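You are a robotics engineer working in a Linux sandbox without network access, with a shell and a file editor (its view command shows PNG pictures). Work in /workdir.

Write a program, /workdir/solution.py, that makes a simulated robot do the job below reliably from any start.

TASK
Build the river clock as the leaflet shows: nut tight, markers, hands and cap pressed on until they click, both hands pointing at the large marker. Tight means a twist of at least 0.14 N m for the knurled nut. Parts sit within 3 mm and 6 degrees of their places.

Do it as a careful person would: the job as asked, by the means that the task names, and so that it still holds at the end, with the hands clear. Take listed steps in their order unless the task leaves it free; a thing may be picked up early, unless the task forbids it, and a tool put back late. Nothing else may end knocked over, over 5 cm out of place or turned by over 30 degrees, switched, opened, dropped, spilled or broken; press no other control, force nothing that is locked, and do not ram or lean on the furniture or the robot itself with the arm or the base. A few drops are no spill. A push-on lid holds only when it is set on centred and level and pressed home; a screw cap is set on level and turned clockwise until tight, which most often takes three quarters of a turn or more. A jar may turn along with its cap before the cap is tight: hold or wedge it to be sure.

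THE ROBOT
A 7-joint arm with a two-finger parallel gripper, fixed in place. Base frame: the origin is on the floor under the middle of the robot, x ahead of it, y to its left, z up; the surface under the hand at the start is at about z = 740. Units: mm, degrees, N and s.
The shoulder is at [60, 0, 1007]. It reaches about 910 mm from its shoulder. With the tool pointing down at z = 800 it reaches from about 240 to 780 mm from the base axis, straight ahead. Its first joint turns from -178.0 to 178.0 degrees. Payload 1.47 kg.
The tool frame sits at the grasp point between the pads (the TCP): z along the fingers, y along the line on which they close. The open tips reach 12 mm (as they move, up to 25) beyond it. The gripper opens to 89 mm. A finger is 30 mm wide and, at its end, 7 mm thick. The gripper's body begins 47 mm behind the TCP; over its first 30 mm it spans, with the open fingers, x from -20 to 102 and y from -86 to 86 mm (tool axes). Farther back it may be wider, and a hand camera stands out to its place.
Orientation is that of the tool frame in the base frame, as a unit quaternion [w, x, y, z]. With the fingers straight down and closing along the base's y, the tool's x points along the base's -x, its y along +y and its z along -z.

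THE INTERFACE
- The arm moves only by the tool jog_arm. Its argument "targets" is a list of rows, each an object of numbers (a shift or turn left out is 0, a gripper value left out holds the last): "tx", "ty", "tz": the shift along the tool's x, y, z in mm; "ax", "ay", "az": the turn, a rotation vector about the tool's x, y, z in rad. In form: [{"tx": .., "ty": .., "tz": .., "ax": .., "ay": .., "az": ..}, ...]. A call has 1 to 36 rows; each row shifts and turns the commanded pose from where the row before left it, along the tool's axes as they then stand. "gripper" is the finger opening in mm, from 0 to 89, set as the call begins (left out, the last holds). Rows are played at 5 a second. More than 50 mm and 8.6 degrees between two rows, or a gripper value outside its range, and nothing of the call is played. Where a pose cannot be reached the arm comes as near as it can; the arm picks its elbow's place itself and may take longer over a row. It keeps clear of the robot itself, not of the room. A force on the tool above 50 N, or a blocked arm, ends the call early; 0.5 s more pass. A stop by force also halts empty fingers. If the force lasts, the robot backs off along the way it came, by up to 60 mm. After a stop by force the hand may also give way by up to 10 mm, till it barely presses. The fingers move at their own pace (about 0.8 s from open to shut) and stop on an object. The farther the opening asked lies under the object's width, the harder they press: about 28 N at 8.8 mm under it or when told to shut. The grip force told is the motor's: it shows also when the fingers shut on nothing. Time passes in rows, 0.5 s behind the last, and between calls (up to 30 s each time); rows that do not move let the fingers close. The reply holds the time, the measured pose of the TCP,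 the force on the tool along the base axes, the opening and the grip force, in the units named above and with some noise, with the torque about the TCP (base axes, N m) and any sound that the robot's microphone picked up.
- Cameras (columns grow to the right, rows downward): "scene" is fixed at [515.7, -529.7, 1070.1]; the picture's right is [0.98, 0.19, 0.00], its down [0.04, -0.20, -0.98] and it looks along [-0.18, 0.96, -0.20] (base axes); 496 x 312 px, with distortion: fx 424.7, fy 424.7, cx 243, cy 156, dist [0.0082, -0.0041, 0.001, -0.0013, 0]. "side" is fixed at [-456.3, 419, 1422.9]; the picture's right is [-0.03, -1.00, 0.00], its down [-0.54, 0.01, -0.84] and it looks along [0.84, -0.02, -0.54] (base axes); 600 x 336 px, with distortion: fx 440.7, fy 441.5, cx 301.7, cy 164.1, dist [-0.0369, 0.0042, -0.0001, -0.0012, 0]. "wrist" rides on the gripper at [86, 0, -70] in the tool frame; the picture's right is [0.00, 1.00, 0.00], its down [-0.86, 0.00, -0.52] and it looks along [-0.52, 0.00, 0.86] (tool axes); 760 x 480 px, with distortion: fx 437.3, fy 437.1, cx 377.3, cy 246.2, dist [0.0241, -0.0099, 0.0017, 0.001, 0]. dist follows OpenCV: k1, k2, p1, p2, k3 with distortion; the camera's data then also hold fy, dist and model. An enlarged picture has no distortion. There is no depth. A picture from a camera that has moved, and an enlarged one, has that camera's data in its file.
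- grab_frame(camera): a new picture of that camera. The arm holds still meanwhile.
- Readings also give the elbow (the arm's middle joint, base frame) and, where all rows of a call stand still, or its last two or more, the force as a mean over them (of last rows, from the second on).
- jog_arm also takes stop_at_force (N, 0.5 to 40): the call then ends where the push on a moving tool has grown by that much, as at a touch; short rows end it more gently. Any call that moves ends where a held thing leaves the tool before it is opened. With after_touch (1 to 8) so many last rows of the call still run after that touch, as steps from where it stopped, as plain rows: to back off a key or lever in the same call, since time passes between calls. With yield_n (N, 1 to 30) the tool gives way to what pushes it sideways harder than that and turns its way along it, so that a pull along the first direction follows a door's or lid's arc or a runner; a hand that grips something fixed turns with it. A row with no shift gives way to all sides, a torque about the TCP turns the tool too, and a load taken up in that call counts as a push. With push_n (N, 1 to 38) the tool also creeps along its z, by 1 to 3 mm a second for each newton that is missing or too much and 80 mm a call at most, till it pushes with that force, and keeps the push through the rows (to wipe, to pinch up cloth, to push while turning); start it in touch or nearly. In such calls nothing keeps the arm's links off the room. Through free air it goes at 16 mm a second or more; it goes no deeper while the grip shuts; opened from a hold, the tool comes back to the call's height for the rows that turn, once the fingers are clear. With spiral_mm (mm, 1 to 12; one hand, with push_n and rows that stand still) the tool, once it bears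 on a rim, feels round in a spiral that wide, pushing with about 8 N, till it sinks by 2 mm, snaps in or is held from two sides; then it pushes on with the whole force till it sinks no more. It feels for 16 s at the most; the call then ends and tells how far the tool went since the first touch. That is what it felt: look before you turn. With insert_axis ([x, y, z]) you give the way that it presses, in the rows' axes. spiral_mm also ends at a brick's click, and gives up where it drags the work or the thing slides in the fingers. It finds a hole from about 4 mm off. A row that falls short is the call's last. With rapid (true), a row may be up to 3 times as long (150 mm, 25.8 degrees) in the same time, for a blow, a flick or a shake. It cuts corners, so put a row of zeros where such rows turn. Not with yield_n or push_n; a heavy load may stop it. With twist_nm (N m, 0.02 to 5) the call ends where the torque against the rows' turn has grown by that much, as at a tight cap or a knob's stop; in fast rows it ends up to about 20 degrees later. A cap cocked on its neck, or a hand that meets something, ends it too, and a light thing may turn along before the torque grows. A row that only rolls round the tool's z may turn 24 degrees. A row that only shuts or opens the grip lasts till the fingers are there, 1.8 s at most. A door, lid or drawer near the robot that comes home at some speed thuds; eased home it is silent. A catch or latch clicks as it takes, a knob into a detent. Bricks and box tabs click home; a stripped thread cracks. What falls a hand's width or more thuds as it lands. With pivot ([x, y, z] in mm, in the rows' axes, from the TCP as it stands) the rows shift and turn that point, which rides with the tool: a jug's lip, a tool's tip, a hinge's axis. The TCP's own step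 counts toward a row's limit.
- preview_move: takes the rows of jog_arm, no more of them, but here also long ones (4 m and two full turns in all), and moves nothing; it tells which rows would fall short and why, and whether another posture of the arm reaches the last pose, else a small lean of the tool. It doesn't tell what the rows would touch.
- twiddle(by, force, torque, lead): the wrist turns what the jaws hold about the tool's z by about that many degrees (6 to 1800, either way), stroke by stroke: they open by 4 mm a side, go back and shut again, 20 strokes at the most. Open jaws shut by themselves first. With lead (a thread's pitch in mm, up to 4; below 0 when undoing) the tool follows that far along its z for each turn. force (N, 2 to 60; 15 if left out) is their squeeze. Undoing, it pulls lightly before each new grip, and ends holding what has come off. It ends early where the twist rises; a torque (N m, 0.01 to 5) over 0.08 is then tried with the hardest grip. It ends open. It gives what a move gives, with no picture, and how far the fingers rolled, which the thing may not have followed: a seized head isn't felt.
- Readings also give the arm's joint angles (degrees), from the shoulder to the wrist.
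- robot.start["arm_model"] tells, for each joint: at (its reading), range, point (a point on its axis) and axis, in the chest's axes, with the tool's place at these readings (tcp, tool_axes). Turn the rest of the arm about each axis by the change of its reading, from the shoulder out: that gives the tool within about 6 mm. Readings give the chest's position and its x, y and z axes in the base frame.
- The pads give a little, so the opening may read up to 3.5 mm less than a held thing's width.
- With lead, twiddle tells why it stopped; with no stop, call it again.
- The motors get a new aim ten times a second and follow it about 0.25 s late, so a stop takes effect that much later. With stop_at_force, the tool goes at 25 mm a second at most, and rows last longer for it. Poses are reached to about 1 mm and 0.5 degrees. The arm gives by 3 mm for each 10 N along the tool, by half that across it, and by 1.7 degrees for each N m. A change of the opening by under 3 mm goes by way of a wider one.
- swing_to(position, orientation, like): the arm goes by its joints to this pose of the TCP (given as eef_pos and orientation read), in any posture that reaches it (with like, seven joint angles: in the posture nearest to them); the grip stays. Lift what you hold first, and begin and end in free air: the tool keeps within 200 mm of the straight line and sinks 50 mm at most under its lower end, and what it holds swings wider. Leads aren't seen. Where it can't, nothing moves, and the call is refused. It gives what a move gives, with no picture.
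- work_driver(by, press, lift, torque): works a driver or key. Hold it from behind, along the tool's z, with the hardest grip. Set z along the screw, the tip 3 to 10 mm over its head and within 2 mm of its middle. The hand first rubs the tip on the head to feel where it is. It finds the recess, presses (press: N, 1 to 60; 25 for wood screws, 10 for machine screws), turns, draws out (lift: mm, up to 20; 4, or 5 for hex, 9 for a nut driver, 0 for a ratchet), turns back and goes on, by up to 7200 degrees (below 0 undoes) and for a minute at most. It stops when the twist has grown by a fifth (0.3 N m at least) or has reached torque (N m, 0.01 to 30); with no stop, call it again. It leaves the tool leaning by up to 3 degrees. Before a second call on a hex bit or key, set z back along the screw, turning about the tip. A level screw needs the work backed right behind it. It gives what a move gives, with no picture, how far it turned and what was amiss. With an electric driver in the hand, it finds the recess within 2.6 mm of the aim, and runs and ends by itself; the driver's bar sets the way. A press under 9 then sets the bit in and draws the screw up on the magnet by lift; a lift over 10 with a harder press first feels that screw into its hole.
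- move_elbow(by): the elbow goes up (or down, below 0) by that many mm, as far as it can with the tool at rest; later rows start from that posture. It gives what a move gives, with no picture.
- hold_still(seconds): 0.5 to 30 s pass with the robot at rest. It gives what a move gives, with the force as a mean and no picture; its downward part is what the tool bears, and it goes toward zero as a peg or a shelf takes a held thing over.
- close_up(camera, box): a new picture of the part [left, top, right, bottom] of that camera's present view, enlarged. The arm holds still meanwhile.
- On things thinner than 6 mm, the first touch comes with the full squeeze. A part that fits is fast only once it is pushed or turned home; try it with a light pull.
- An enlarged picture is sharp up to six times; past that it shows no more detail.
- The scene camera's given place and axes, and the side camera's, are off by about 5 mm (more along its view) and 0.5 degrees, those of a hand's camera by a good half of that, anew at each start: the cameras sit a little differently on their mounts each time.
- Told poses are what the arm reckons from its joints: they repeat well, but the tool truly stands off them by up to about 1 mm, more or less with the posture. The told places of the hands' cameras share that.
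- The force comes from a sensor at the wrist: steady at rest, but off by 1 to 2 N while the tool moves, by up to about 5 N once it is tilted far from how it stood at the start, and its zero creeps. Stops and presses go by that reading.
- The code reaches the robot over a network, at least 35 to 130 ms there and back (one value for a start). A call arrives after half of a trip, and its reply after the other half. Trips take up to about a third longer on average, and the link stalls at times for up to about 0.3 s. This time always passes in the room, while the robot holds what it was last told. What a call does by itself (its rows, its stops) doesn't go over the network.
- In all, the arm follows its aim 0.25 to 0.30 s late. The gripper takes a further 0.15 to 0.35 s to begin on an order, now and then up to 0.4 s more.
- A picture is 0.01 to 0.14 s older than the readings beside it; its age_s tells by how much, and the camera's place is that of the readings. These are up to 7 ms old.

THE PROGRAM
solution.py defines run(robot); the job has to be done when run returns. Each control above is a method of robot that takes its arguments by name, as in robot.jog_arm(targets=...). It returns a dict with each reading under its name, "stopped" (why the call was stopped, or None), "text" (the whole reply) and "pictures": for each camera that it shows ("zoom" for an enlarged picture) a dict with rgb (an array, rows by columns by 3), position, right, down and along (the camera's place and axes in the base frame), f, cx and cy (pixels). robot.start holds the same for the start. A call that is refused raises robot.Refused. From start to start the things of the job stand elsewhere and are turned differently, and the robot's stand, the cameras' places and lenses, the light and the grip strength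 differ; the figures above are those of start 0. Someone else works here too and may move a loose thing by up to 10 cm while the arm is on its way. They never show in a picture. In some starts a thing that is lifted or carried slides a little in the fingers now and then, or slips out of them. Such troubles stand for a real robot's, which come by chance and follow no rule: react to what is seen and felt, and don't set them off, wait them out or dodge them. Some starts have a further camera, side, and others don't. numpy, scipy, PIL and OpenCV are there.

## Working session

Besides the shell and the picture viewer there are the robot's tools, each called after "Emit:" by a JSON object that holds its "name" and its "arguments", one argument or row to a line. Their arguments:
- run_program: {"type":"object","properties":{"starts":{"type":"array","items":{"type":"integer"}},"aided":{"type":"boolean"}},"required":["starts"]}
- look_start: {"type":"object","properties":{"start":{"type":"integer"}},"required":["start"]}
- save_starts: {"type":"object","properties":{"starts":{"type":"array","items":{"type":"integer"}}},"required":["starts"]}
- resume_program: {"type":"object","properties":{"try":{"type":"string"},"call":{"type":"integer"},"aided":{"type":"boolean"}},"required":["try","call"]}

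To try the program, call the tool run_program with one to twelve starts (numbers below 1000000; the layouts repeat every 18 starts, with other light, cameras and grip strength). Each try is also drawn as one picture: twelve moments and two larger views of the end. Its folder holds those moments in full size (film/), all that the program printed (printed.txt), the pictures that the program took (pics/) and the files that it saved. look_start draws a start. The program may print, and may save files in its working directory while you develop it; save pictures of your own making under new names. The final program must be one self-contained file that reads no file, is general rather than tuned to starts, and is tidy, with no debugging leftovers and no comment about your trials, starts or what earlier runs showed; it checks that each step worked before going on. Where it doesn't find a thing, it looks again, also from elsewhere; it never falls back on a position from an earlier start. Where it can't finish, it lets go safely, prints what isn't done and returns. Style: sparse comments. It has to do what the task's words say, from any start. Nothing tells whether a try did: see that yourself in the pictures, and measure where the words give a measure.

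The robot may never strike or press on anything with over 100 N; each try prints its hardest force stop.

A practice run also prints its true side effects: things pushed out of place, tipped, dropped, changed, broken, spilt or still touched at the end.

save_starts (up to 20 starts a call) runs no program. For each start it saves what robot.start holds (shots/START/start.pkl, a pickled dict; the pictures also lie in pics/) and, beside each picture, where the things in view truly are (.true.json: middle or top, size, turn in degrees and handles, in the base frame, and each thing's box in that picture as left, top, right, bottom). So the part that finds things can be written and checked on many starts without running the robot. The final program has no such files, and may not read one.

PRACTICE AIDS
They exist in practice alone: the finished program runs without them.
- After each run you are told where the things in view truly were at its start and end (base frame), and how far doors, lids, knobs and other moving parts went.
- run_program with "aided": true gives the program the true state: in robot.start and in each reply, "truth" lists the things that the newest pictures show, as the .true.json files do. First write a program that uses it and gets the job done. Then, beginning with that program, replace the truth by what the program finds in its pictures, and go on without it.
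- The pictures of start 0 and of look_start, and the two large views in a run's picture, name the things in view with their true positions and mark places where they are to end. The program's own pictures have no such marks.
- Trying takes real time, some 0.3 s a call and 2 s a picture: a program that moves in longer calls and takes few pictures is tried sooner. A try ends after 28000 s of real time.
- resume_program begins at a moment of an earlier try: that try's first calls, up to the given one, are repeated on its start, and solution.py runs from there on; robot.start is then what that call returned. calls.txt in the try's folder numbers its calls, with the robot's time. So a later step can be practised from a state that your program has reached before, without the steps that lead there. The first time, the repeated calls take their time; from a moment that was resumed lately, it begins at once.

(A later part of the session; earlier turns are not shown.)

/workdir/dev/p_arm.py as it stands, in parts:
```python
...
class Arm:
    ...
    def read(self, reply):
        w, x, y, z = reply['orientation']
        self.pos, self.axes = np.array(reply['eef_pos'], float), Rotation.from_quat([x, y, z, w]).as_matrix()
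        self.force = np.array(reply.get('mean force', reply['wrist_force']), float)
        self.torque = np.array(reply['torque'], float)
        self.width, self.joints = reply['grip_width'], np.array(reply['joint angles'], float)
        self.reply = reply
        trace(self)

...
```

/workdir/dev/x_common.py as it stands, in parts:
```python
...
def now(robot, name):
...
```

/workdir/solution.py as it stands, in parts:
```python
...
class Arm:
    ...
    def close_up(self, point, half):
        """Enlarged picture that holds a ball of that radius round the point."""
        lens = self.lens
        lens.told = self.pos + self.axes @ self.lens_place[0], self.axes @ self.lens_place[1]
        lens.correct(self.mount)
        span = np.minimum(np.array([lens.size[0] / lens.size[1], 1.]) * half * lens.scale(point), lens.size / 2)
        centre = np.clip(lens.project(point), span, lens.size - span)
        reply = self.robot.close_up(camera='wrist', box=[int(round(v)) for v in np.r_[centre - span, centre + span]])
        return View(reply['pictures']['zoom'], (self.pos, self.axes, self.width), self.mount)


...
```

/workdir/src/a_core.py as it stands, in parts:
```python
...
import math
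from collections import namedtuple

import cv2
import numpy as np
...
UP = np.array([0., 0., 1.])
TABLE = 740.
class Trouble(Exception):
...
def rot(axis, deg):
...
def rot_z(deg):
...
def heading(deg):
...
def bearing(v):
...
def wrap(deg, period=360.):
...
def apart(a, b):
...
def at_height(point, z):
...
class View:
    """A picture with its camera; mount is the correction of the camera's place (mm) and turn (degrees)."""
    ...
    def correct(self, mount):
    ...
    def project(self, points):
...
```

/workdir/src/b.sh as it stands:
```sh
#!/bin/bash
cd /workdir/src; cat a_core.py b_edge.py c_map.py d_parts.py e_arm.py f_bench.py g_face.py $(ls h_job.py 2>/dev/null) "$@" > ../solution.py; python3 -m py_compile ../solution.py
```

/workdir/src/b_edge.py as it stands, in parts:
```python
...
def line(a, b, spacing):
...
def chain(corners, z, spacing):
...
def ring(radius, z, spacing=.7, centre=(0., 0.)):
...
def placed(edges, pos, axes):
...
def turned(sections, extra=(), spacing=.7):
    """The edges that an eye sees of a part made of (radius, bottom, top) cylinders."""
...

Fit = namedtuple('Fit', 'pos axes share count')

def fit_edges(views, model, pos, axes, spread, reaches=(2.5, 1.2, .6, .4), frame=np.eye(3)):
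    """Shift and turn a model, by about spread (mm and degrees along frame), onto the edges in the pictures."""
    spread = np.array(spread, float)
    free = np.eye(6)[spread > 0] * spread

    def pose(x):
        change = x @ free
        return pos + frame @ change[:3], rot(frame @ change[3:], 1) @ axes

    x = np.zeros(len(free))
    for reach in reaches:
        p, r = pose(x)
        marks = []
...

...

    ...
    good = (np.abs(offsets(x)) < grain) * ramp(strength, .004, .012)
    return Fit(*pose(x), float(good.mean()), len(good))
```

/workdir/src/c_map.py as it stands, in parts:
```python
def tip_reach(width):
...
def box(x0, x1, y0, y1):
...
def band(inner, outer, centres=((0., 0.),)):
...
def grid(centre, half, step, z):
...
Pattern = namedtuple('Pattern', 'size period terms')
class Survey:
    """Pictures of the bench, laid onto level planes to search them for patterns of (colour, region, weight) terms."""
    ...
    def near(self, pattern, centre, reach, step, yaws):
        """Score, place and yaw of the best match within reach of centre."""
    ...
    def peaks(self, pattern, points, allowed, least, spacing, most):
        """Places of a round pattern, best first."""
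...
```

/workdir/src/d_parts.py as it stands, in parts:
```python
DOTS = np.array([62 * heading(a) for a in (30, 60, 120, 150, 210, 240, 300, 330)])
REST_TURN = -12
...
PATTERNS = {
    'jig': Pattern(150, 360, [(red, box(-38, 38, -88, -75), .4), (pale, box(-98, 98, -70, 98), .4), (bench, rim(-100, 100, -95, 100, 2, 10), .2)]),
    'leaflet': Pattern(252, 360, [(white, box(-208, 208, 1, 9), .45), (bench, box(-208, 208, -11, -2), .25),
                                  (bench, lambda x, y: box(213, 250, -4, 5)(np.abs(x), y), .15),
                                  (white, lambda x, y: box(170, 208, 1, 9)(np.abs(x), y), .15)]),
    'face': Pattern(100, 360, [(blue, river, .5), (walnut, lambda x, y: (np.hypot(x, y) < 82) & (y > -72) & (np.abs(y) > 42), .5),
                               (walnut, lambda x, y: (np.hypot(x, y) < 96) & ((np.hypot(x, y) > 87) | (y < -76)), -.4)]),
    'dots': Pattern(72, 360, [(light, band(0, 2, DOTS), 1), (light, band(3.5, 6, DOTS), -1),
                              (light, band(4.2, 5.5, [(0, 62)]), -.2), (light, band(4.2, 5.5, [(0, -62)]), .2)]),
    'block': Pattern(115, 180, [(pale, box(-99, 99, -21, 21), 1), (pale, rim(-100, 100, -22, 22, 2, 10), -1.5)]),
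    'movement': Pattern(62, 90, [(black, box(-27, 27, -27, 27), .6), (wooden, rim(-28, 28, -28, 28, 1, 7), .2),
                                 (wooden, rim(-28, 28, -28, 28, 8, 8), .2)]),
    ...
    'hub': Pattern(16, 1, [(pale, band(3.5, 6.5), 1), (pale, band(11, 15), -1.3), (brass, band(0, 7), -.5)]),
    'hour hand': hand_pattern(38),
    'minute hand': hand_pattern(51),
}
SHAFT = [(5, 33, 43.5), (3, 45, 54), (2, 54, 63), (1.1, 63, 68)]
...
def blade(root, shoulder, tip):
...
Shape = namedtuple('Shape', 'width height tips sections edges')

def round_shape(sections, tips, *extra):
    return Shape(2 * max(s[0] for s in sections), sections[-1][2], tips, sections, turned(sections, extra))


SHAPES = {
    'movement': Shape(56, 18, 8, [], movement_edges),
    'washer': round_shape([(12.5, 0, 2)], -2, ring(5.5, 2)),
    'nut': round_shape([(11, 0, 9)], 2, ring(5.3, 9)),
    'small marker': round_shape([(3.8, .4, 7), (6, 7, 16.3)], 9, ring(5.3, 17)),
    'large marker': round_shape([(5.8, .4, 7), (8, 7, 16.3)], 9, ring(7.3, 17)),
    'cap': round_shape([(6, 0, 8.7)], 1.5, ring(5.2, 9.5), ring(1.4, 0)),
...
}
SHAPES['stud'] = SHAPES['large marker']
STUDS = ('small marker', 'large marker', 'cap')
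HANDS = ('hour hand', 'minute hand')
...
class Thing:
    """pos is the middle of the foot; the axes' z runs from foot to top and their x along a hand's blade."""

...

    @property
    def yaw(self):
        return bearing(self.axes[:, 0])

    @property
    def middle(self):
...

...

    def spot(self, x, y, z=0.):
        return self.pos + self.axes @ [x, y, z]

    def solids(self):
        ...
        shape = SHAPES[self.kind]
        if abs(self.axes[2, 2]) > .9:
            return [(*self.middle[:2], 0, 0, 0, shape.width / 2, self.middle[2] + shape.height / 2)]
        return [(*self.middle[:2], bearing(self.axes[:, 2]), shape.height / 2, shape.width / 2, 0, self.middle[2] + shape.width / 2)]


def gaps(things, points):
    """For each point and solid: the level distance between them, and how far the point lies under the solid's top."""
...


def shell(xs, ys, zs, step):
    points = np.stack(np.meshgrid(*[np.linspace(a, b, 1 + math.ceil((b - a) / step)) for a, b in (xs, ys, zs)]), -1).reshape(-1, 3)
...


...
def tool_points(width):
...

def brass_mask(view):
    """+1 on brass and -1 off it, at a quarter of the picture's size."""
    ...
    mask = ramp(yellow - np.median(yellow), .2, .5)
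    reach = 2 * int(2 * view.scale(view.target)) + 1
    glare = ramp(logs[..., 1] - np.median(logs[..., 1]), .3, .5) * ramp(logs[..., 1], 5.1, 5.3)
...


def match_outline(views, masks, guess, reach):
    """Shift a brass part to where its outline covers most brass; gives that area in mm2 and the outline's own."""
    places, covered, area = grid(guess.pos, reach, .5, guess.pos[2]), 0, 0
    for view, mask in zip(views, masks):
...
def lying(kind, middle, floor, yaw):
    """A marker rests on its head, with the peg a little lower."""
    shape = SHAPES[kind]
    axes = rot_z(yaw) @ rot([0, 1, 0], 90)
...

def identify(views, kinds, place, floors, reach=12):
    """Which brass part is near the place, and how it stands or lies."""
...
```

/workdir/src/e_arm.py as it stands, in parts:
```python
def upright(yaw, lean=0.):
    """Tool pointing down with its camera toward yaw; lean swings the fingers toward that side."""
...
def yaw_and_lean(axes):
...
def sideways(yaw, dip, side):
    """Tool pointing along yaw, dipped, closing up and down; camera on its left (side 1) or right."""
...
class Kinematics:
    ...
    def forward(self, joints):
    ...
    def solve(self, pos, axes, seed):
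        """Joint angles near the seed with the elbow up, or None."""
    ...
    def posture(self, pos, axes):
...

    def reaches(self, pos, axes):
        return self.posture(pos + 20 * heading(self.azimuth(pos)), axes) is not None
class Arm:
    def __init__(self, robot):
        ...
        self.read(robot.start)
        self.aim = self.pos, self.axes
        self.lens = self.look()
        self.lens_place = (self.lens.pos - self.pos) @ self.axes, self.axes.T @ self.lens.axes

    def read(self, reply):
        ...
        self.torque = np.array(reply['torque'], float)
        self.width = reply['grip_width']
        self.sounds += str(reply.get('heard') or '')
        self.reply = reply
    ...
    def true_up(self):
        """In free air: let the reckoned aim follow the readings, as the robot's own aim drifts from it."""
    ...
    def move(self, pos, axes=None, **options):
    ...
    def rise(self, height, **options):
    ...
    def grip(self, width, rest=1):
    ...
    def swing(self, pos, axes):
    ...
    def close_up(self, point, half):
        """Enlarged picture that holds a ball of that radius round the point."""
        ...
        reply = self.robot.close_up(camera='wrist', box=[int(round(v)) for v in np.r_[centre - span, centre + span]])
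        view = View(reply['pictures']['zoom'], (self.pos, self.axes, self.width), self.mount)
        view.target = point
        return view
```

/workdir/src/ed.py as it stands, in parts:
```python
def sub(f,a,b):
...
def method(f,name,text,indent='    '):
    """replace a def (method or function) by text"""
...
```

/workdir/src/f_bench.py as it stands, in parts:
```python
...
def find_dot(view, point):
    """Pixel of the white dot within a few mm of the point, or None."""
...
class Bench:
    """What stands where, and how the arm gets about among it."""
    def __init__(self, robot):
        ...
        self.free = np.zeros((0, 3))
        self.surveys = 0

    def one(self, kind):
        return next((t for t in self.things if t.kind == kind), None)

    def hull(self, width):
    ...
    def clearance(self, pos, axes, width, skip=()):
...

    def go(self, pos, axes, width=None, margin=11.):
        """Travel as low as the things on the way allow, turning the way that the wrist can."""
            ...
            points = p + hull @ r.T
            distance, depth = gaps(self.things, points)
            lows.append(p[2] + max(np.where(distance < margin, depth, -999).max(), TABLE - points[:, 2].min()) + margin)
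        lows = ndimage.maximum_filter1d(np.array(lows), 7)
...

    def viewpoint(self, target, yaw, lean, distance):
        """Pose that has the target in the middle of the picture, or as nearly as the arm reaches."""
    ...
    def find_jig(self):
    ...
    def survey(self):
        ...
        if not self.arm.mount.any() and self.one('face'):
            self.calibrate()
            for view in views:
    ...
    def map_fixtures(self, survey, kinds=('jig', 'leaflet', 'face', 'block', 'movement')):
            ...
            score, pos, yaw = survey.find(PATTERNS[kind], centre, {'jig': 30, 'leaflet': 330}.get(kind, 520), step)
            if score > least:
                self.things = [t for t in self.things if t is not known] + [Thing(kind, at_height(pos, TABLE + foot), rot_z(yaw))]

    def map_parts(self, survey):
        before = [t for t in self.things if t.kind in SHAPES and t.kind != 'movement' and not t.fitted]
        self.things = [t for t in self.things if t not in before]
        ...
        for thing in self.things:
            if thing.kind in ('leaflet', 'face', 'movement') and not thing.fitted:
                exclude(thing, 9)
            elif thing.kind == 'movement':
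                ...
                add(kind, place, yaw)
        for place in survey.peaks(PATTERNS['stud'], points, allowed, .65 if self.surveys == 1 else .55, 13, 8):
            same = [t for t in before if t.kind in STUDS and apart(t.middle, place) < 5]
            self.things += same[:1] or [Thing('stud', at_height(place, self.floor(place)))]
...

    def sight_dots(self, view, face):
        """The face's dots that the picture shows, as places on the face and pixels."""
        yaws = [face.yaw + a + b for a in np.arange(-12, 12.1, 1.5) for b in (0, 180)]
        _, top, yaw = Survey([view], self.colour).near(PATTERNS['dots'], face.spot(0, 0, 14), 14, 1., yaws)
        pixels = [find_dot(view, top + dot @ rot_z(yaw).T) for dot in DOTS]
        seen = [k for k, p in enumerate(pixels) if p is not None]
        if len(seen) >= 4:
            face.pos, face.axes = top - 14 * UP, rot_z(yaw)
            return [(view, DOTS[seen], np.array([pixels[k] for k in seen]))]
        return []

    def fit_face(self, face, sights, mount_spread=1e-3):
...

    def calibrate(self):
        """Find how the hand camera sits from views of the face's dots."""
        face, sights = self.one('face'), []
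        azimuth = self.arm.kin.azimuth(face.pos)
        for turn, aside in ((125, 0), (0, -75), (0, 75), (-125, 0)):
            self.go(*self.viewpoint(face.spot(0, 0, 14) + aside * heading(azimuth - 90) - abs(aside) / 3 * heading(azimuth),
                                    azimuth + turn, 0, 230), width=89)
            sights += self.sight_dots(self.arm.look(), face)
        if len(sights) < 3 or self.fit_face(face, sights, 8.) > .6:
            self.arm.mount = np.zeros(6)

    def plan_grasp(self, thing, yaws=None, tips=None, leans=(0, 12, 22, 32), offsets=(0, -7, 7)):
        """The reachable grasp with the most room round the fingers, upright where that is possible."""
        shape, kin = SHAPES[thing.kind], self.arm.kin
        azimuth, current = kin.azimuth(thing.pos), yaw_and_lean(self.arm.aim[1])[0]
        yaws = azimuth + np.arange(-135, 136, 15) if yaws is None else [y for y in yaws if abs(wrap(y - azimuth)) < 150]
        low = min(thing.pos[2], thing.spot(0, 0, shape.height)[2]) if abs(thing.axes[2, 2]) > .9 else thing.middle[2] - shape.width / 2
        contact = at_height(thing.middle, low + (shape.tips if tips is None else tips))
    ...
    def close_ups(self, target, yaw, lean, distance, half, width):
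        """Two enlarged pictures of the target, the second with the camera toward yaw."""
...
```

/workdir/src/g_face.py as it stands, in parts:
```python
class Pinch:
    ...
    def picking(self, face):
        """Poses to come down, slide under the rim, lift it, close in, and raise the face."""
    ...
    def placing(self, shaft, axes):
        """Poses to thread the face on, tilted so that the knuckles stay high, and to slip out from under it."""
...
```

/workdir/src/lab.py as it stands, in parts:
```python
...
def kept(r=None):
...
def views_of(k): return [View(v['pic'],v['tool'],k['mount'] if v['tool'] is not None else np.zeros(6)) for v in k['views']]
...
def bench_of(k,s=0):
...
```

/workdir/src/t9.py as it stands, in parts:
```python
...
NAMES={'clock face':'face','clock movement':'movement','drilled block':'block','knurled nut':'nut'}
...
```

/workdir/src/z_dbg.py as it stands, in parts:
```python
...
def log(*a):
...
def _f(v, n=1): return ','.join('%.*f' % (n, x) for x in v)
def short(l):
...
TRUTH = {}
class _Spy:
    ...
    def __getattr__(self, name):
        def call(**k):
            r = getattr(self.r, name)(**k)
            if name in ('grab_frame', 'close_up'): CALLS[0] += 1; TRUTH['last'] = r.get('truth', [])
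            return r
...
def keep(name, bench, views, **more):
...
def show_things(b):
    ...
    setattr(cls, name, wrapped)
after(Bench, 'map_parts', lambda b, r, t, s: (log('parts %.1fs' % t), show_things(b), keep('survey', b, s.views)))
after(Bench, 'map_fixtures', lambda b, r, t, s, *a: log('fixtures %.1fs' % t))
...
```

```bash
cd /workdir; grep -v "^height" runs/021_start0/log.txt | cut -c1-150 | sed -n 1,200p | awk '/touch|snap|pop|TOUCH|\[\(/ || /shift/' | cut -c1-130 | sed -n 1,75p
```

```text
 506 move<shift 678.8,352.0,828.1 d 0.3,-0.3,0.6 F 0.0,0.0,0.1 T -0.02,0.00,0.00 w 16.0 28
 512 move 377.8,491.7,824.5 d -0.3,-0.0,5.5 F -0.3,-0.4,1.1 T 0.04,0.01,0.01 w 15.1 28 stopped in row 8: TOUCH
touch 45.45999999999992
 514 move<shift 378.3,491.8,824.3 d 0.5,0.1,0.8 F -1.9,-1.3,2.4 T 0.02,0.07,0.00 w 15.1 28
 515 move<shift 378.2,491.9,824.2 d 0.4,0.2,1.7 F -2.0,-1.4,3.7 T 0.02,0.03,0.01 w 15.1 28
 516 move<shift 378.4,491.9,824.0 d 0.6,0.2,2.5 F -2.3,-1.9,5.0 T 0.04,0.03,0.00 w 15.1 28
 518 move<shift 378.4,492.1,823.9 d 0.6,0.4,3.4 F -2.1,-2.2,5.4 T 0.00,0.09,0.00 w 15.1 28
 519 move<shift 378.4,492.0,823.8 d 0.6,0.3,4.3 F -2.4,-1.7,6.3 T 0.02,0.08,0.00 w 15.1 27
 520 move<shift 378.4,492.2,823.7 d 0.6,0.5,5.2 F -3.3,-3.9,8.5 T -0.01,0.10,-0.01 w 14.8 28
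 521 move<shift 378.5,492.1,823.7 d 0.7,0.4,6.2 F -3.7,-3.1,9.8 T -0.04,0.07,0.00 w 14.8 28
 523 move<shift 378.6,492.1,823.6 d 0.8,0.4,7.1 F -4.1,-4.1,11.5 T 0.01,0.07,0.00 w 14.8 28
 524 move<shift 378.6,492.2,823.5 d 0.8,0.5,8.0 F -4.8,-4.8,13.0 T -0.03,0.07,0.00 w 14.8 28
 525 move<shift 378.8,492.2,823.2 d 1.0,0.5,8.7 F -5.4,-5.7,14.8 T -0.06,0.06,-0.01 w 14.8 27
[((385.0, 506.0, 799.0), -23.0, 6, (792.0, 806.0))]
 527 move<shift 378.8,492.2,823.3 d 0.0,0.0,-0.9 F -4.9,-5.0,13.6 T -0.06,0.10,0.00 w 14.8 28
 530 move<shift 378.1,491.1,875.2 d -0.7,-1.1,-9.0 F -0.1,-0.1,-0.5 T 0.00,-0.01,-0.01 w 26.0 0
[((385.0, 506.0, 801.0), -21.0, 5, (794.0, 807.0))]
 536 move<take 570.2,319.7,766.2 d -0.5,-0.3,-0.9 F -0.3,-0.8,1.2 T 0.05,0.05,0.00 w 28.1 0 stopped in row 3: TOUCH
 539 move<shift 570.1,320.1,826.0 d -0.1,0.4,-0.2 F 0.4,0.0,0.1 T -0.01,0.06,0.00 w 13.9 28
 543 move 377.8,491.5,832.5 d -0.3,-0.2,14.4 F -0.3,-0.1,-0.1 T 0.03,-0.03,0.00 w 13.9 28 heard: snap stopped in row 6: TOUCH
touch 54.387794098079894
 545 move<shift 377.8,491.5,832.5 d 0.0,0.0,1.0 F -0.3,-0.3,0.1 T 0.05,0.00,0.01 w 13.9 28
 546 move<shift 377.8,491.5,832.5 d 0.0,0.0,2.0 F -0.6,-0.8,2.3 T 0.04,0.00,0.01 w 13.9 28
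 547 move<shift 377.8,491.5,832.5 d 0.0,0.0,3.0 F -1.0,-1.5,4.1 T 0.00,-0.01,0.00 w 13.9 28
 548 move<shift 377.8,491.5,832.5 d 0.0,0.0,4.0 F -1.6,-2.2,5.8 T -0.02,0.00,0.00 w 13.9 28
 550 move<shift 377.8,491.6,832.5 d 0.0,0.1,5.0 F -2.0,-3.1,7.5 T -0.05,0.04,-0.01 w 13.9 28
 551 move<shift 377.8,491.6,832.5 d 0.0,0.1,6.0 F -2.6,-4.1,9.1 T -0.05,0.02,0.00 w 13.9 28
 552 move<shift 377.8,491.6,832.5 d 0.0,0.1,7.0 F -3.0,-4.9,10.7 T -0.07,0.05,0.00 w 13.9 28
 554 move<shift 377.8,491.6,832.4 d 0.0,0.1,7.9 F -3.5,-5.7,12.3 T -0.10,0.07,-0.01 w 13.9 28
 555 move<shift 377.8,491.6,832.4 d 0.0,0.1,8.9 F -4.1,-6.4,13.9 T -0.14,0.05,-0.01 w 13.9 28
 556 move<shift 377.9,491.7,832.1 d 0.1,0.2,9.6 F -3.9,-6.5,14.9 T -0.18,0.10,0.00 w 13.9 28
[((395.0, 507.0, 810.0), -46.0, 0, (806.0, 815.0))]
 558 move<shift 377.9,491.8,832.1 d 0.0,0.1,-1.0 F -3.8,-6.2,14.0 T -0.16,0.09,-0.01 w 13.9 28
 560  378.4,492.3,831.0 d 0.5,0.6,-2.1 F -2.6,-3.3,11.3 T -0.04,0.09,-0.05 w 13.9 28 heard: snap
[((395.0, 507.0, 810.0), -46.0, 0, (806.0, 815.0))] [((379.0, 492.0, 786.0), 45.0, 0, (752.0, 820.0))]
[((395.0, 507.0, 810.0), -47.0, 0, (806.0, 815.0))] [((379.0, 492.0, 786.0), 45.0, 0, (752.0, 820.0))]
 565 move<shift 378.7,492.8,830.9 d 0.8,1.1,-4.2 F -0.7,-1.2,7.2 T -0.02,-0.06,0.05 w 13.9 28
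[((395.0, 507.0, 810.0), -47.0, 0, (806.0, 815.0))] [((379.0, 492.0, 786.0), 45.0, 0, (752.0, 820.0))]
 567 move<shift 378.7,493.1,830.8 d 0.8,1.4,-2.3 F -1.6,-2.7,10.4 T -0.05,-0.01,0.05 w 13.9 28
 569 grip 378.5,492.6,830.0 d 0.6,0.9,-3.1 F -0.1,-0.3,0.7 T -0.04,-0.01,-0.01 w 26.0 0 heard: pop
 570 move<shift 377.8,491.6,883.6 d -0.1,-0.1,-9.5 F -0.2,-0.3,-0.5 T 0.03,-0.03,0.00 w 26.0 0
[((395.0, 507.0, 809.0), -47.0, 5, (802.0, 816.0))]
 575 move<take 541.1,357.4,766.1 d -0.1,-0.6,-1.4 F -0.5,-0.9,1.1 T 0.07,0.00,0.01 w 28.1 0 stopped in row 3: TOUCH
 578 move<shift 541.0,357.5,826.3 d -0.1,0.1,0.2 F -0.1,0.0,0.4 T -0.01,-0.01,0.00 w 12.1 28
 582 move 377.5,492.1,842.8 d -0.6,0.4,25.2 F 0.4,0.0,0.9 T 0.02,0.04,0.00 w 12.1 28 stopped in row 3: TOUCH
touch 65.21086058977471
 583 move<shift 377.5,492.1,842.8 d 0.0,0.0,1.0 F 0.1,-0.5,2.3 T 0.02,0.03,-0.01 w 12.1 28
 584 move<shift 377.6,492.3,842.7 d 0.1,0.2,1.9 F -0.1,-0.9,4.2 T 0.00,0.04,0.00 w 12.1 29
 586 move<shift 377.8,492.3,842.7 d 0.3,0.2,2.9 F -0.5,-0.4,5.5 T 0.04,0.05,0.00 w 12.1 28
 587 move<shift 378.1,492.5,842.5 d 0.6,0.4,3.7 F -0.8,-0.8,6.9 T 0.03,0.03,0.00 w 12.1 28
 588 move<shift 378.1,492.4,842.5 d 0.6,0.3,4.7 F -0.2,-1.0,8.3 T 0.01,0.05,0.00 w 12.1 28
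 590 move<shift 378.1,492.5,842.4 d 0.6,0.4,5.6 F -0.5,-1.4,9.4 T -0.03,0.07,0.00 w 12.1 28
 591 move<shift 377.9,492.1,841.4 d 0.4,0.0,5.6 F -1.1,-2.1,10.5 T -0.09,0.11,0.01 w 12.1 28 heard: snap
 592 move<shift 378.0,492.2,841.4 d 0.5,0.1,6.6 F -2.7,-5.0,12.9 T -0.13,0.13,0.00 w 12.1 28
 593 move<shift 378.0,492.2,841.4 d 0.5,0.1,7.6 F -3.0,-4.4,13.9 T -0.10,0.12,0.00 w 12.1 28
 595 move<shift 378.0,492.2,841.3 d 0.5,0.1,8.5 F -3.6,-5.3,15.4 T -0.09,0.15,0.01 w 12.1 28
[((379.0, 492.0, 820.0), -53.0, 0, (815.0, 825.0))]
 596 move<shift 378.0,492.2,841.4 d 0.0,0.0,-0.9 F -3.1,-4.6,13.6 T -0.06,0.12,0.01 w 12.1 27
 599 move<shift 377.9,491.7,893.7 d -0.1,-0.5,-8.6 F 0.3,-0.4,0.2 T 0.04,0.05,0.00 w 26.0 0
[((379.0, 492.0, 820.0), -53.0, 0, (815.0, 825.0))]
 605 move<shift 332.9,448.5,818.3 d -0.3,-0.1,19.9 F -0.4,-1.4,2.0 T 0.01,0.09,-0.01 w 0.0 22 stops so far: 1, the hardest at 50 N
 607 move<shift 332.9,448.6,847.4 d 0.0,0.1,-0.9 F 0.0,-0.2,0.0 T 0.01,0.00,-0.01 w 0.0 22 stops so far: 1, the hardest at 50 N
```

```bash
cd /workdir; grep -h -i "spiral\|felt\|sank\|snap" runs/019_start0/log.txt runs/020_start0/log.txt | cut -c1-330 | head -12; tail -22 runs/017_start0/log.txt | cut -c1-200;  head -32 runs/019_start0/log.txt | cut -c1-120
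```

```text
 423 move<shift 421.7,447.9,810.2 d 0.2,0.3,5.3 F -2.4,-3.0,8.8 T -0.09,0.12,0.02 w 12.1 27 heard: snap
 446  336.0,538.0,810.9 d -1.5,0.4,-11.9 F -2.5,-2.4,7.2 T 0.04,0.06,0.00 w 12.1 28 the tool went since the first touch: [-0.9, -0.5, -7.2] heard: snap stopped in row 4: it sank and bears again, or is held from two sides; the commanded pose is now the measured one
 493  423.4,535.1,810.5 d -0.1,0.7,-11.8 F -1.5,-1.7,7.2 T 0.00,0.09,0.01 w 16.0 28 the tool went since the first touch: [-0.2, 0.4, -0.9] heard: snap stopped in row 4: it sank and bears again, or is held from two sides; the commanded pose is now the measured one
 523  378.2,491.6,824.8 d -0.1,-0.3,-26.5 F -0.9,-1.4,3.3 T -0.03,-0.02,0.00 w 16.0 29 the tool went since the first touch: [-0.3, -0.3, -0.9] heard: snap stopped in row 4: it sank and bears again, or is held from two sides; the commanded pose is now the measured one
 545  379.1,492.1,831.8 d -0.5,-0.4,-18.5 F -2.0,-2.8,7.5 T 0.01,0.02,0.00 w 13.9 27 the tool went since the first touch: [-0.9, -1.3, -13.6] stopped in row 4: it sank and bears again, or is held from two sides; the commanded pose is now the measured one
 552  379.0,491.9,831.7 d -0.1,-0.2,-2.1 F -2.2,-2.6,8.7 T 0.02,0.04,-0.01 w 13.9 28 the tool went since the first touch: [-0.2, -0.8, -0.6] stopped in row 4: it sank and bears again, or is held from two sides; the commanded pose is now the measured one
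 558  379.1,492.0,831.8 d 0.1,0.1,-1.9 F -2.5,-2.8,8.8 T 0.00,0.02,0.00 w 13.9 28 the tool went since the first touch: [-0.2, -0.6, -0.6] stopped in row 4: it sank and bears again, or is held from two sides; the commanded pose is now the measured one
 585  378.6,493.6,840.7 d -0.6,1.7,-9.9 F -0.9,-2.7,8.3 T 0.06,0.04,0.01 w 12.1 27 the tool went since the first touch: [-1.1, 0.7, -1.8] heard: snap stopped in row 4: it sank and bears again, or is held from two sides; the commanded pose is now the measured one
 587 grip 378.3,493.8,839.6 d -0.3,0.2,-1.1 F -0.1,-0.4,0.6 T 0.01,0.04,0.00 w 26.0 0 heard: snap
 186 __init__ 377.4,492.4,818.1 d  F 0.4,0.3,0.5 T 0.03,0.01,0.01 w 21.9 28 j 54,32,4,99,-2,49,14 14.16 times; it has an f, cx and cy of its own
 188  377.4,492.4,818.0 d 0.0,0.0,-0.1 F -0.2,-0.6,0.3 T 0.09,-0.02,0.00 w 21.9 28 j 63,32,-7,98,5,50,69
[((378.0, 492.0, 796.0), -130.0, 0, (791.0, 800.0))] [((378.0, 492.0, 786.0), 44.0, 0, (752.0, 820.0))]
 191  377.6,492.8,817.7 d 0.2,0.4,-0.4 F -0.3,-0.4,0.1 T 0.01,-0.06,-0.02 w 21.9 28 j 72,34,-18,98,12,51,124
[((378.0, 491.0, 796.0), 170.0, 0, (791.0, 800.0))] [((378.0, 491.0, 786.0), 44.0, 0, (752.0, 820.0))]
 194  377.3,492.5,817.5 d -0.1,0.1,-0.6 F 0.6,0.0,-1.9 T -0.01,0.03,0.00 w 21.9 27 j 87,38,-36,97,26,55,175
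[((377.0, 491.0, 796.0), 110.0, 0, (791.0, 800.0))] [((377.0, 491.0, 786.0), 45.0, 0, (752.0, 820.0))]
 231  378.4,492.9,816.0 d 1.0,0.5,-2.1 F 0.1,-0.4,0.2 T 0.05,0.01,-0.01 w 32.8 0 j 51,33,8,97,-6,51,15 fingers rolled: 360.0 strokes: 4
[((378.0, 491.0, 794.0), 111.0, 0, (790.0, 799.0))] [((378.0, 491.0, 786.0), 44.0, 0, (752.0, 820.0))] [((382.0, 495.0, 777.0), -46.0, 0, (770.0, 784.0))]
 260  378.1,492.3,815.2 d 0.7,-0.1,-2.9 F 0.1,-0.5,-0.2 T 0.06,0.01,0.00 w 32.8 0 j 47,33,12,98,-9,50,18 fingers rolled: 360.0 strokes: 4
[((378.0, 491.0, 793.0), 112.0, 0, (789.0, 798.0))] [((378.0, 491.0, 786.0), 44.0, 0, (752.0, 820.0))] [((382.0, 495.0, 777.0), -47.0, 0, (770.0, 784.0))]
 290  378.9,492.2,814.3 d 1.5,-0.2,-3.8 F -0.1,-0.1,0.0 T 0.00,-0.03,0.00 w 33.7 0 j 45,34,14,98,-11,51,19 fingers rolled: 360.0 strokes: 4
[((379.0, 491.0, 792.0), 114.0, 0, (788.0, 797.0))] [((379.0, 491.0, 786.0), 45.0, 0, (752.0, 820.0))] [((383.0, 495.0, 777.0), -46.0, 0, (770.0, 784.0))]
 368 __init__ 377.2,492.0,883.2 d  F -0.1,-0.2,-0.2 T 0.02,-0.01,0.00 w 34.3 0 taken
 370 move 378.6,492.5,813.0 d 0.7,-0.1,0.2 F 0.0,0.0,-0.2 T -0.01,0.00,0.00 w 34.3 0
 372 grip 378.4,492.7,813.1 d 0.5,0.1,0.3 F -0.2,0.2,0.4 T 0.02,0.02,0.01 w 21.2 28
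 373  378.4,492.7,813.1 d 0.5,0.1,0.3 F 0.3,-0.6,0.3 T 0.06,0.03,0.12 w 21.2 28
21.30563264053493
 375  378.5,492.7,813.1 d 0.6,0.1,0.3 F 0.0,-0.5,0.1 T 0.04,-0.02,0.22 w 21.6 28
13.428736271265281
 376  378.7,492.6,813.1 d 0.8,0.0,0.3 F 0.1,-0.2,0.2 T 0.03,0.02,0.16 w 21.9 28
5.146355110800148
 378  378.7,492.4,813.0 d 0.8,-0.2,0.2 F 0.1,-0.7,0.3 T 0.08,0.00,0.12 w 21.9 28
-2.760884105191419
 379  378.6,492.4,813.1 d 0.7,-0.2,0.3 F 0.1,-0.7,0.4 T 0.06,0.00,0.08 w 21.6 28
-11.147499118351016
 380  378.4,492.5,813.1 d 0.5,-0.1,0.3 F -0.4,-2.6,0.7 T -0.01,-0.06,0.19 w 21.6 28
-18.65602543385978
 382  378.4,492.3,813.0 d 0.5,-0.3,0.2 F -0.1,-0.7,0.0 T 0.00,0.00,0.17 w 21.9 28
-26.96853266139948
 383  378.1,492.6,813.0 d 0.2,0.0,0.2 F -1.4,-1.4,0.4 T 0.03,0.09,0.11 w 21.9 28
-34.81440337206736
 385  378.4,492.5,813.1 d 0.5,-0.1,0.3 F -1.1,-2.5,0.3 T -0.03,-0.02,0.04 w 21.6 28
-43.082239057126486
 386  378.2,492.5,813.1 d 0.3,-0.1,0.3 F -0.6,-0.9,0.1 T 0.06,-0.05,0.21 w 21.6 28
-50.68247567402386
 388  378.1,492.6,813.0 d 0.2,0.0,0.2 F -0.4,-0.7,0.5 T 0.07,-0.08,0.15 w 21.9 28
-58.82965520577793
 390  378.2,492.5,813.0 d 0.3,-0.1,0.2 F 0.1,-0.2,0.3 T 0.03,0.01,0.10 w 21.9 28
-67.00775998422012
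[((378.0, 491.0, 790.0), -93.0, 0, (785.0, 795.0))] [((378.0, 491.0, 786.0), 44.0, 0, (752.0, 820.0))] [((383.0, 496.0, 
 392 grip 378.3,492.5,813.0 d 0.4,-0.1,0.2 F -0.2,-0.2,0.1 T 0.03,-0.03,-0.01 w 34.0 0
 393 move<shift 378.5,492.4,882.3 d 0.6,-0.2,-0.5 F -0.2,-0.1,-0.8 T 0.01,-0.03,0.01 w 34.0 0
 399 goto<fit_face 369.7,502.6,893.9 d 0.4,1.0,-0.1 F -0.4,-0.4,0.3 T 0.03,-0.07,0.00 w 88.7 0
face 135.3 8 [378.38 492.4  783.85 -47.08] 0.10792488820031457
```

```bash
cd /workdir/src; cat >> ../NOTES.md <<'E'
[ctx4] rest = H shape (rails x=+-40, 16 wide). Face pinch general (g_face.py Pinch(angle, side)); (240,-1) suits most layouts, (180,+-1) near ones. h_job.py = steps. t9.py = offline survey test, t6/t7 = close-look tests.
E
python3 - <<'E'
from ed import *
# shapes
sub('d_parts.py',"""def round_shape(sections, tips, *extra):
    return Shape(2 * max(s[0] for s in sections), sections[-1][2], tips, sections, turned(sections, extra))
""","""def round_shape(height, tips, sections, *extra):
    return Shape(2 * max(s[0] for s in sections), height, tips, sections, turned(sections, extra))
""")
s=open('d_parts.py').read(); i=s.index("    'washer': round_shape"); j=s.index("}\nSHAPES['stud']")
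s=s[:i]+"""    'washer': round_shape(2, -2, [(12.5, 0, 2)], ring(5.5, 2)),
    'nut': round_shape(9, 2, [(11, 0, 9)], ring(5.2, 9)),
    'small marker': round_shape(17, 9, [(3.8, .5, 7), (6, 7, 16.1)], ring(5.2, 17)),
    'large marker': round_shape(17, 9, [(5.8, .5, 7), (8, 7, 16.1)], ring(7.2, 17)),
    'cap': round_shape(9, 1.5, [(6, 0, 7.7)], ring(4.85, 9), ring(6, 4.1), ring(1.4, 0)),
    'hour hand': round_shape(8, 1.5, [(8, 0, 7.9)], ring(3.3, 8), blade((8, 4), (26.6, 5), 38)),
    'minute hand': round_shape(8, 1.5, [(7, 0, 7.9)], ring(2.3, 8), blade((7, 2.9), (36, 3.4), 51)),
"""+s[j:]
open('d_parts.py','w').write(s)
method('d_parts.py','identify','''
def identify(views, kinds, place, floors):
    """The brass part near the place, as it stands or lies, or None."""
    masks, matches = [brass_mask(v, place) for v in views], []
    for kind in kinds:
        for floor in floors:
            poses = [[Thing(kind, at_height(place, floor))]]
            if kind != 'nut' and floor == max(floors):
                poses += [[Thing(kind, at_height(place, floor + SHAPES[kind].height), rot([1, 0, 0], 180))],
                          [lying(kind, place, floor, yaw) for yaw in range(0, 360, 15)]]
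            matches += [max(((*match_outline(views, masks, g), g) for g in group), key=lambda m: m[0]) for group in poses]
    matches = sorted((m for m in matches if m[0] > .45 * m[1]), key=lambda m: -m[0])[:4]
    best, found = 1.3, None
    for covered, _, thing in matches:
        spread = [2, 2, .7, 0, 0, 8 if thing.lies else 0]
        thing.pos, thing.axes, share = fit_edges(views, SHAPES[thing.kind].edges, thing.pos, thing.axes, spread, (1.2, .6, .4))
        score = covered / matches[0][0] + share + .04 * thing.standing
        if score > best:
            best, found = score, thing
    return found
''','')
sub('d_parts.py','def brass_mask(view):','def brass_mask(view, place):')
sub('d_parts.py','view.scale(view.target)','view.scale(place)')
sub('d_parts.py','def match_outline(views, masks, guess, reach):','def match_outline(views, masks, guess):')
sub('d_parts.py','grid(guess.pos, reach, .5','grid(guess.pos, 12, .5')
sub('d_parts.py','    """A marker rests on its head, with the peg a little lower."""\n','')
sub('d_parts.py',"    def spot(self","    @property\n    def lies(self):\n        return abs(self.axes[2, 2]) < .9\n\n    def spot(self")
sub('d_parts.py',"        if abs(self.axes[2, 2]) > .9:\n","        if not self.lies:\n")
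sub('e_arm.py',"        view = View(reply['pictures']['zoom'], (self.pos, self.axes, self.width), self.mount)\n        view.target = point\n        return view","        return View(reply['pictures']['zoom'], (self.pos, self.axes, self.width), self.mount)")
sub('b_edge.py',"'pos axes share count'","'pos axes share'")
sub('b_edge.py',", float(good.mean()), len(good))",", float(good.mean()))")
sub('f_bench.py',"low = min(thing.pos[2], thing.spot(0, 0, shape.height)[2]) if abs(thing.axes[2, 2]) > .9 else thing.middle[2] - shape.width / 2","low = thing.middle[2] - (shape.width if thing.lies else shape.height) / 2")
# survey details
sub('f_bench.py',"""            if thing.kind in ('leaflet', 'face', 'movement') and not thing.fitted:
""","""            if thing.kind == 'leaflet':
                x, y, _ = np.moveaxis((points - thing.pos) @ thing.axes, 2, 0)
                allowed &= (y < -8) | (np.abs(x) > 222 + y / 4)
            elif thing.kind in ('face', 'movement') and not thing.fitted:
""")
method('f_bench.py','sight_dots','''
    def sight_dots(self, view, face):
        """The face's dots that the picture shows, as places on the face and pixels."""
        _, top, yaw = Survey([view], self.colour).near(PATTERNS['dots'], face.spot(0, 0, 14), 14, 1., face.yaw + np.arange(-12, 12.1, 1.5))
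        pixels = [find_dot(view, top + dot @ rot_z(yaw).T) for dot in DOTS]
        seen = [k for k, p in enumerate(pixels) if p is not None]
        if len(seen) < 4:
            return []
        face.pos, face.axes = top - 14 * UP, rot_z(yaw)
        return [(view, DOTS[seen], np.array([pixels[k] for k in seen]))]
''')
method('f_bench.py','fit_face','''
    def fit_dots(self, face, sights, free_mount=False):
        """Fit the face's pose, and the camera's mount if it is free, to sighted dots; False if they don't agree."""
        top, scale = face.spot(0, 0, 14), free_mount * np.array([8, 8, 8, .8, .8, .8])

        def misfit(x):
            for view, _, _ in sights:
                view.correct(self.arm.mount + scale * x[4:])
            return np.concatenate([(view.project(top + x[:3] + dots @ rot_z(face.yaw + x[3]).T) - pixels).ravel()
                                   for view, dots, pixels in sights] + [x[2:3] * (1 if free_mount else .3), x[4:]])

        fit = least_squares(misfit, np.zeros(10), loss='soft_l1', f_scale=.3)
        if not sights or np.percentile(np.abs(fit.fun[:-7]), 80) > .7:
            return False
        face.pos, face.axes = face.pos + fit.x[:3], rot_z(face.yaw + fit.x[3])
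        self.arm.mount = self.arm.mount + scale * fit.x[4:]
        return True
''')
method('f_bench.py','calibrate','''
    def calibrate(self):
        """Find how the hand camera sits from views of the face's dots, and which side of the face is the flat."""
        face, sights = self.one('face'), []
        azimuth = self.arm.kin.azimuth(face.pos)
        for turn, aside in ((125, 0), (0, -75), (0, 75), (-125, 0), (-60, 0), (60, 0)):
            self.go(*self.viewpoint(face.spot(0, 0, 14) + aside * heading(azimuth - 90) - abs(aside) / 3 * heading(azimuth),
                                    azimuth + turn, 0, 230), width=89)
            sights += self.sight_dots(self.arm.look(), face)
            if len(sights) >= 4 and self.fit_dots(face, sights, free_mount=True):
                survey = Survey([s[0] for s in sights], self.colour)
                scores = [survey.near(PATTERNS['twelve'], face.spot(0, 0, 14), 1, 1., [face.yaw + turn])[0] for turn in (0, 180)]
                face.axes = rot_z(face.yaw + 180 * np.argmax(scores))
                return
        raise Trouble('the dots on the face cannot be made out')
''')
sub('d_parts.py',"""(light, band(3.5, 6, DOTS), -1),
                              (light, band(4.2, 5.5, [(0, 62)]), -.2), (light, band(4.2, 5.5, [(0, -62)]), .2)]),""","""(light, band(3.5, 6, DOTS), -1)]),
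    'twelve': Pattern(86, 360, [(light, band(4.4, 5.5, [(0, 62)]), -1), (light, band(7, 9, [(0, 62)]), 1), (walnut, box(-18, 18, 76, 82), 1)]),""")
sub('f_bench.py',"""            if score > least:
                self.things = [t for t in self.things if t is not known] + [Thing(kind, at_height(pos, TABLE + foot), rot_z(yaw))]
""","""            if score > least:
                self.things = [t for t in self.things if t is not known] + [Thing(kind, at_height(pos, TABLE + foot), rot_z(yaw))]
            elif known and kind == 'movement':
                self.things.remove(known)
""")
sub('f_bench.py',"""        self.surveys = 0

""","""        self.surveys = 0
        self.blanks = []

""")
sub('f_bench.py',"""        for place in survey.peaks(PATTERNS['stud'], points, allowed, .65 if self.surveys == 1 else .55, 13, 8):
""","""        washer = self.one('washer')
        if washer and not washer.fitted and washer.pos[2] == TABLE + 17:
            washer.pos = survey.near(PATTERNS['washer'], at_height(washer.pos, TABLE + 28), 6, 1., [0])[1] - 2 * UP
        places = survey.peaks(PATTERNS['stud'], points, allowed, .65 if self.surveys == 1 else .55, 13, 8)
        likely = [p for p in places if all(apart(p, blank) > 8 for blank in self.blanks)]
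        for place in likely if len(likely) + sum(t.kind in STUDS for t in self.things) >= 5 else places:
""")
E
cat >> g_face.py <<'E'


def rim_edges(eye):
    """What is seen of the face from its own plane: the near rim, its ends, the corners of the flat and the river's banks."""
    def upright_edge(angle):
        return line(85 * heading(angle) + 2 * UP, 85 * heading(angle) + 12 * UP, .7)

    spread = math.degrees(math.acos(85 / math.hypot(*eye[:2])))
    corners = [84.5 * heading(a)[:2] for a in np.linspace(-60.5, 240.5, 61)]
    edges = np.vstack([chain(corners + corners[:1], z, 2.5) for z in (0, 14)])
    edges = edges[np.cross(eye - edges[:, :3], edges[:, 3:])[:, 2] > 0]
    marks = [a for a in (4, 25, 184, 205, 240.5, 299.5) if abs(wrap(a - bearing(eye))) < spread - 10]
    return np.vstack([edges] + [upright_edge(a) for a in marks + [bearing(eye) - spread, bearing(eye) + spread]])
E
cat > h_job.py <<'E'


class Handler(Bench):
    """Takes parts, carries them and sets them down."""

    def __init__(self, robot):
        super().__init__(robot)
        self.keep_out = np.zeros((0, 3))

    def choose_grasp(self, thing):
        """A grasp, and whether the part can be fitted from it or only be moved to a better place."""
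        yaws = None
        if thing.kind == 'movement':
            yaws = thing.yaw + np.arange(0, 360, 90)
        elif thing.kind == 'washer' and thing.pos[2] > TABLE + 22 and self.floor(thing.pos) == TABLE + 17:
            return self.plan_grasp(thing, self.one('block').yaw + np.array([90, 270, 78, 102, 258, 282])), True
        elif thing.kind == 'washer':
            return self.plan_grasp(thing, tips=-.4), True
        offsets = (0,) if thing.kind in ('movement', 'nut') + HANDS else (0, -7, 7)
        grasp = self.plan_grasp(thing, [thing.yaw] if thing.kind in HANDS else yaws, leans=(0,), offsets=offsets)
        if grasp:
            return grasp, True
        return self.plan_grasp(thing, yaws, 3.5 if thing.kind in HANDS else None), False

    def locate(self, thing, views):
        """Refine the part's pose from close pictures; False if it isn't there."""
        if thing.kind in STUDS + ('stud', 'nut'):
            floor = float(self.floor(thing.middle))
            floors = [floor, floor - 7] if floor > TABLE + 14 and thing.kind != 'nut' else [floor]
            found = identify(views, ['nut'] if thing.kind == 'nut' else STUDS, thing.middle, floors)
            if found:
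                thing.kind, thing.pos, thing.axes = found.kind, found.pos, found.axes
            return found is not None
        height, least = {'movement': (18, .5), 'washer': (2, .8)}.get(thing.kind, (4, .5))
        yaws = [0] if thing.kind == 'washer' else thing.yaw + np.arange(-15, 16, 3)
        survey = Survey(views, None if thing.kind in HANDS else self.colour)
        score, pos, yaw = survey.near(PATTERNS[thing.kind], thing.pos + height * UP, 10, 1., yaws)
        fit = fit_edges(views, SHAPES[thing.kind].edges, pos - height * UP, rot_z(yaw), [3, 3, .7, 0, 0, 6 * (len(yaws) > 1)])
        if score < least or fit.share < .4:
            return False
        thing.pos, thing.axes = fit.pos, fit.axes
        return True

    def inspect(self, thing):
        """Look at a part from close by; one that isn't there is struck off, and the bench searched anew."""
        grasp, _ = self.choose_grasp(thing)
        ahead, height, distance, half = {'movement': (0, 25, 200, 55), 'hour hand': (12, 4, 170, 34),
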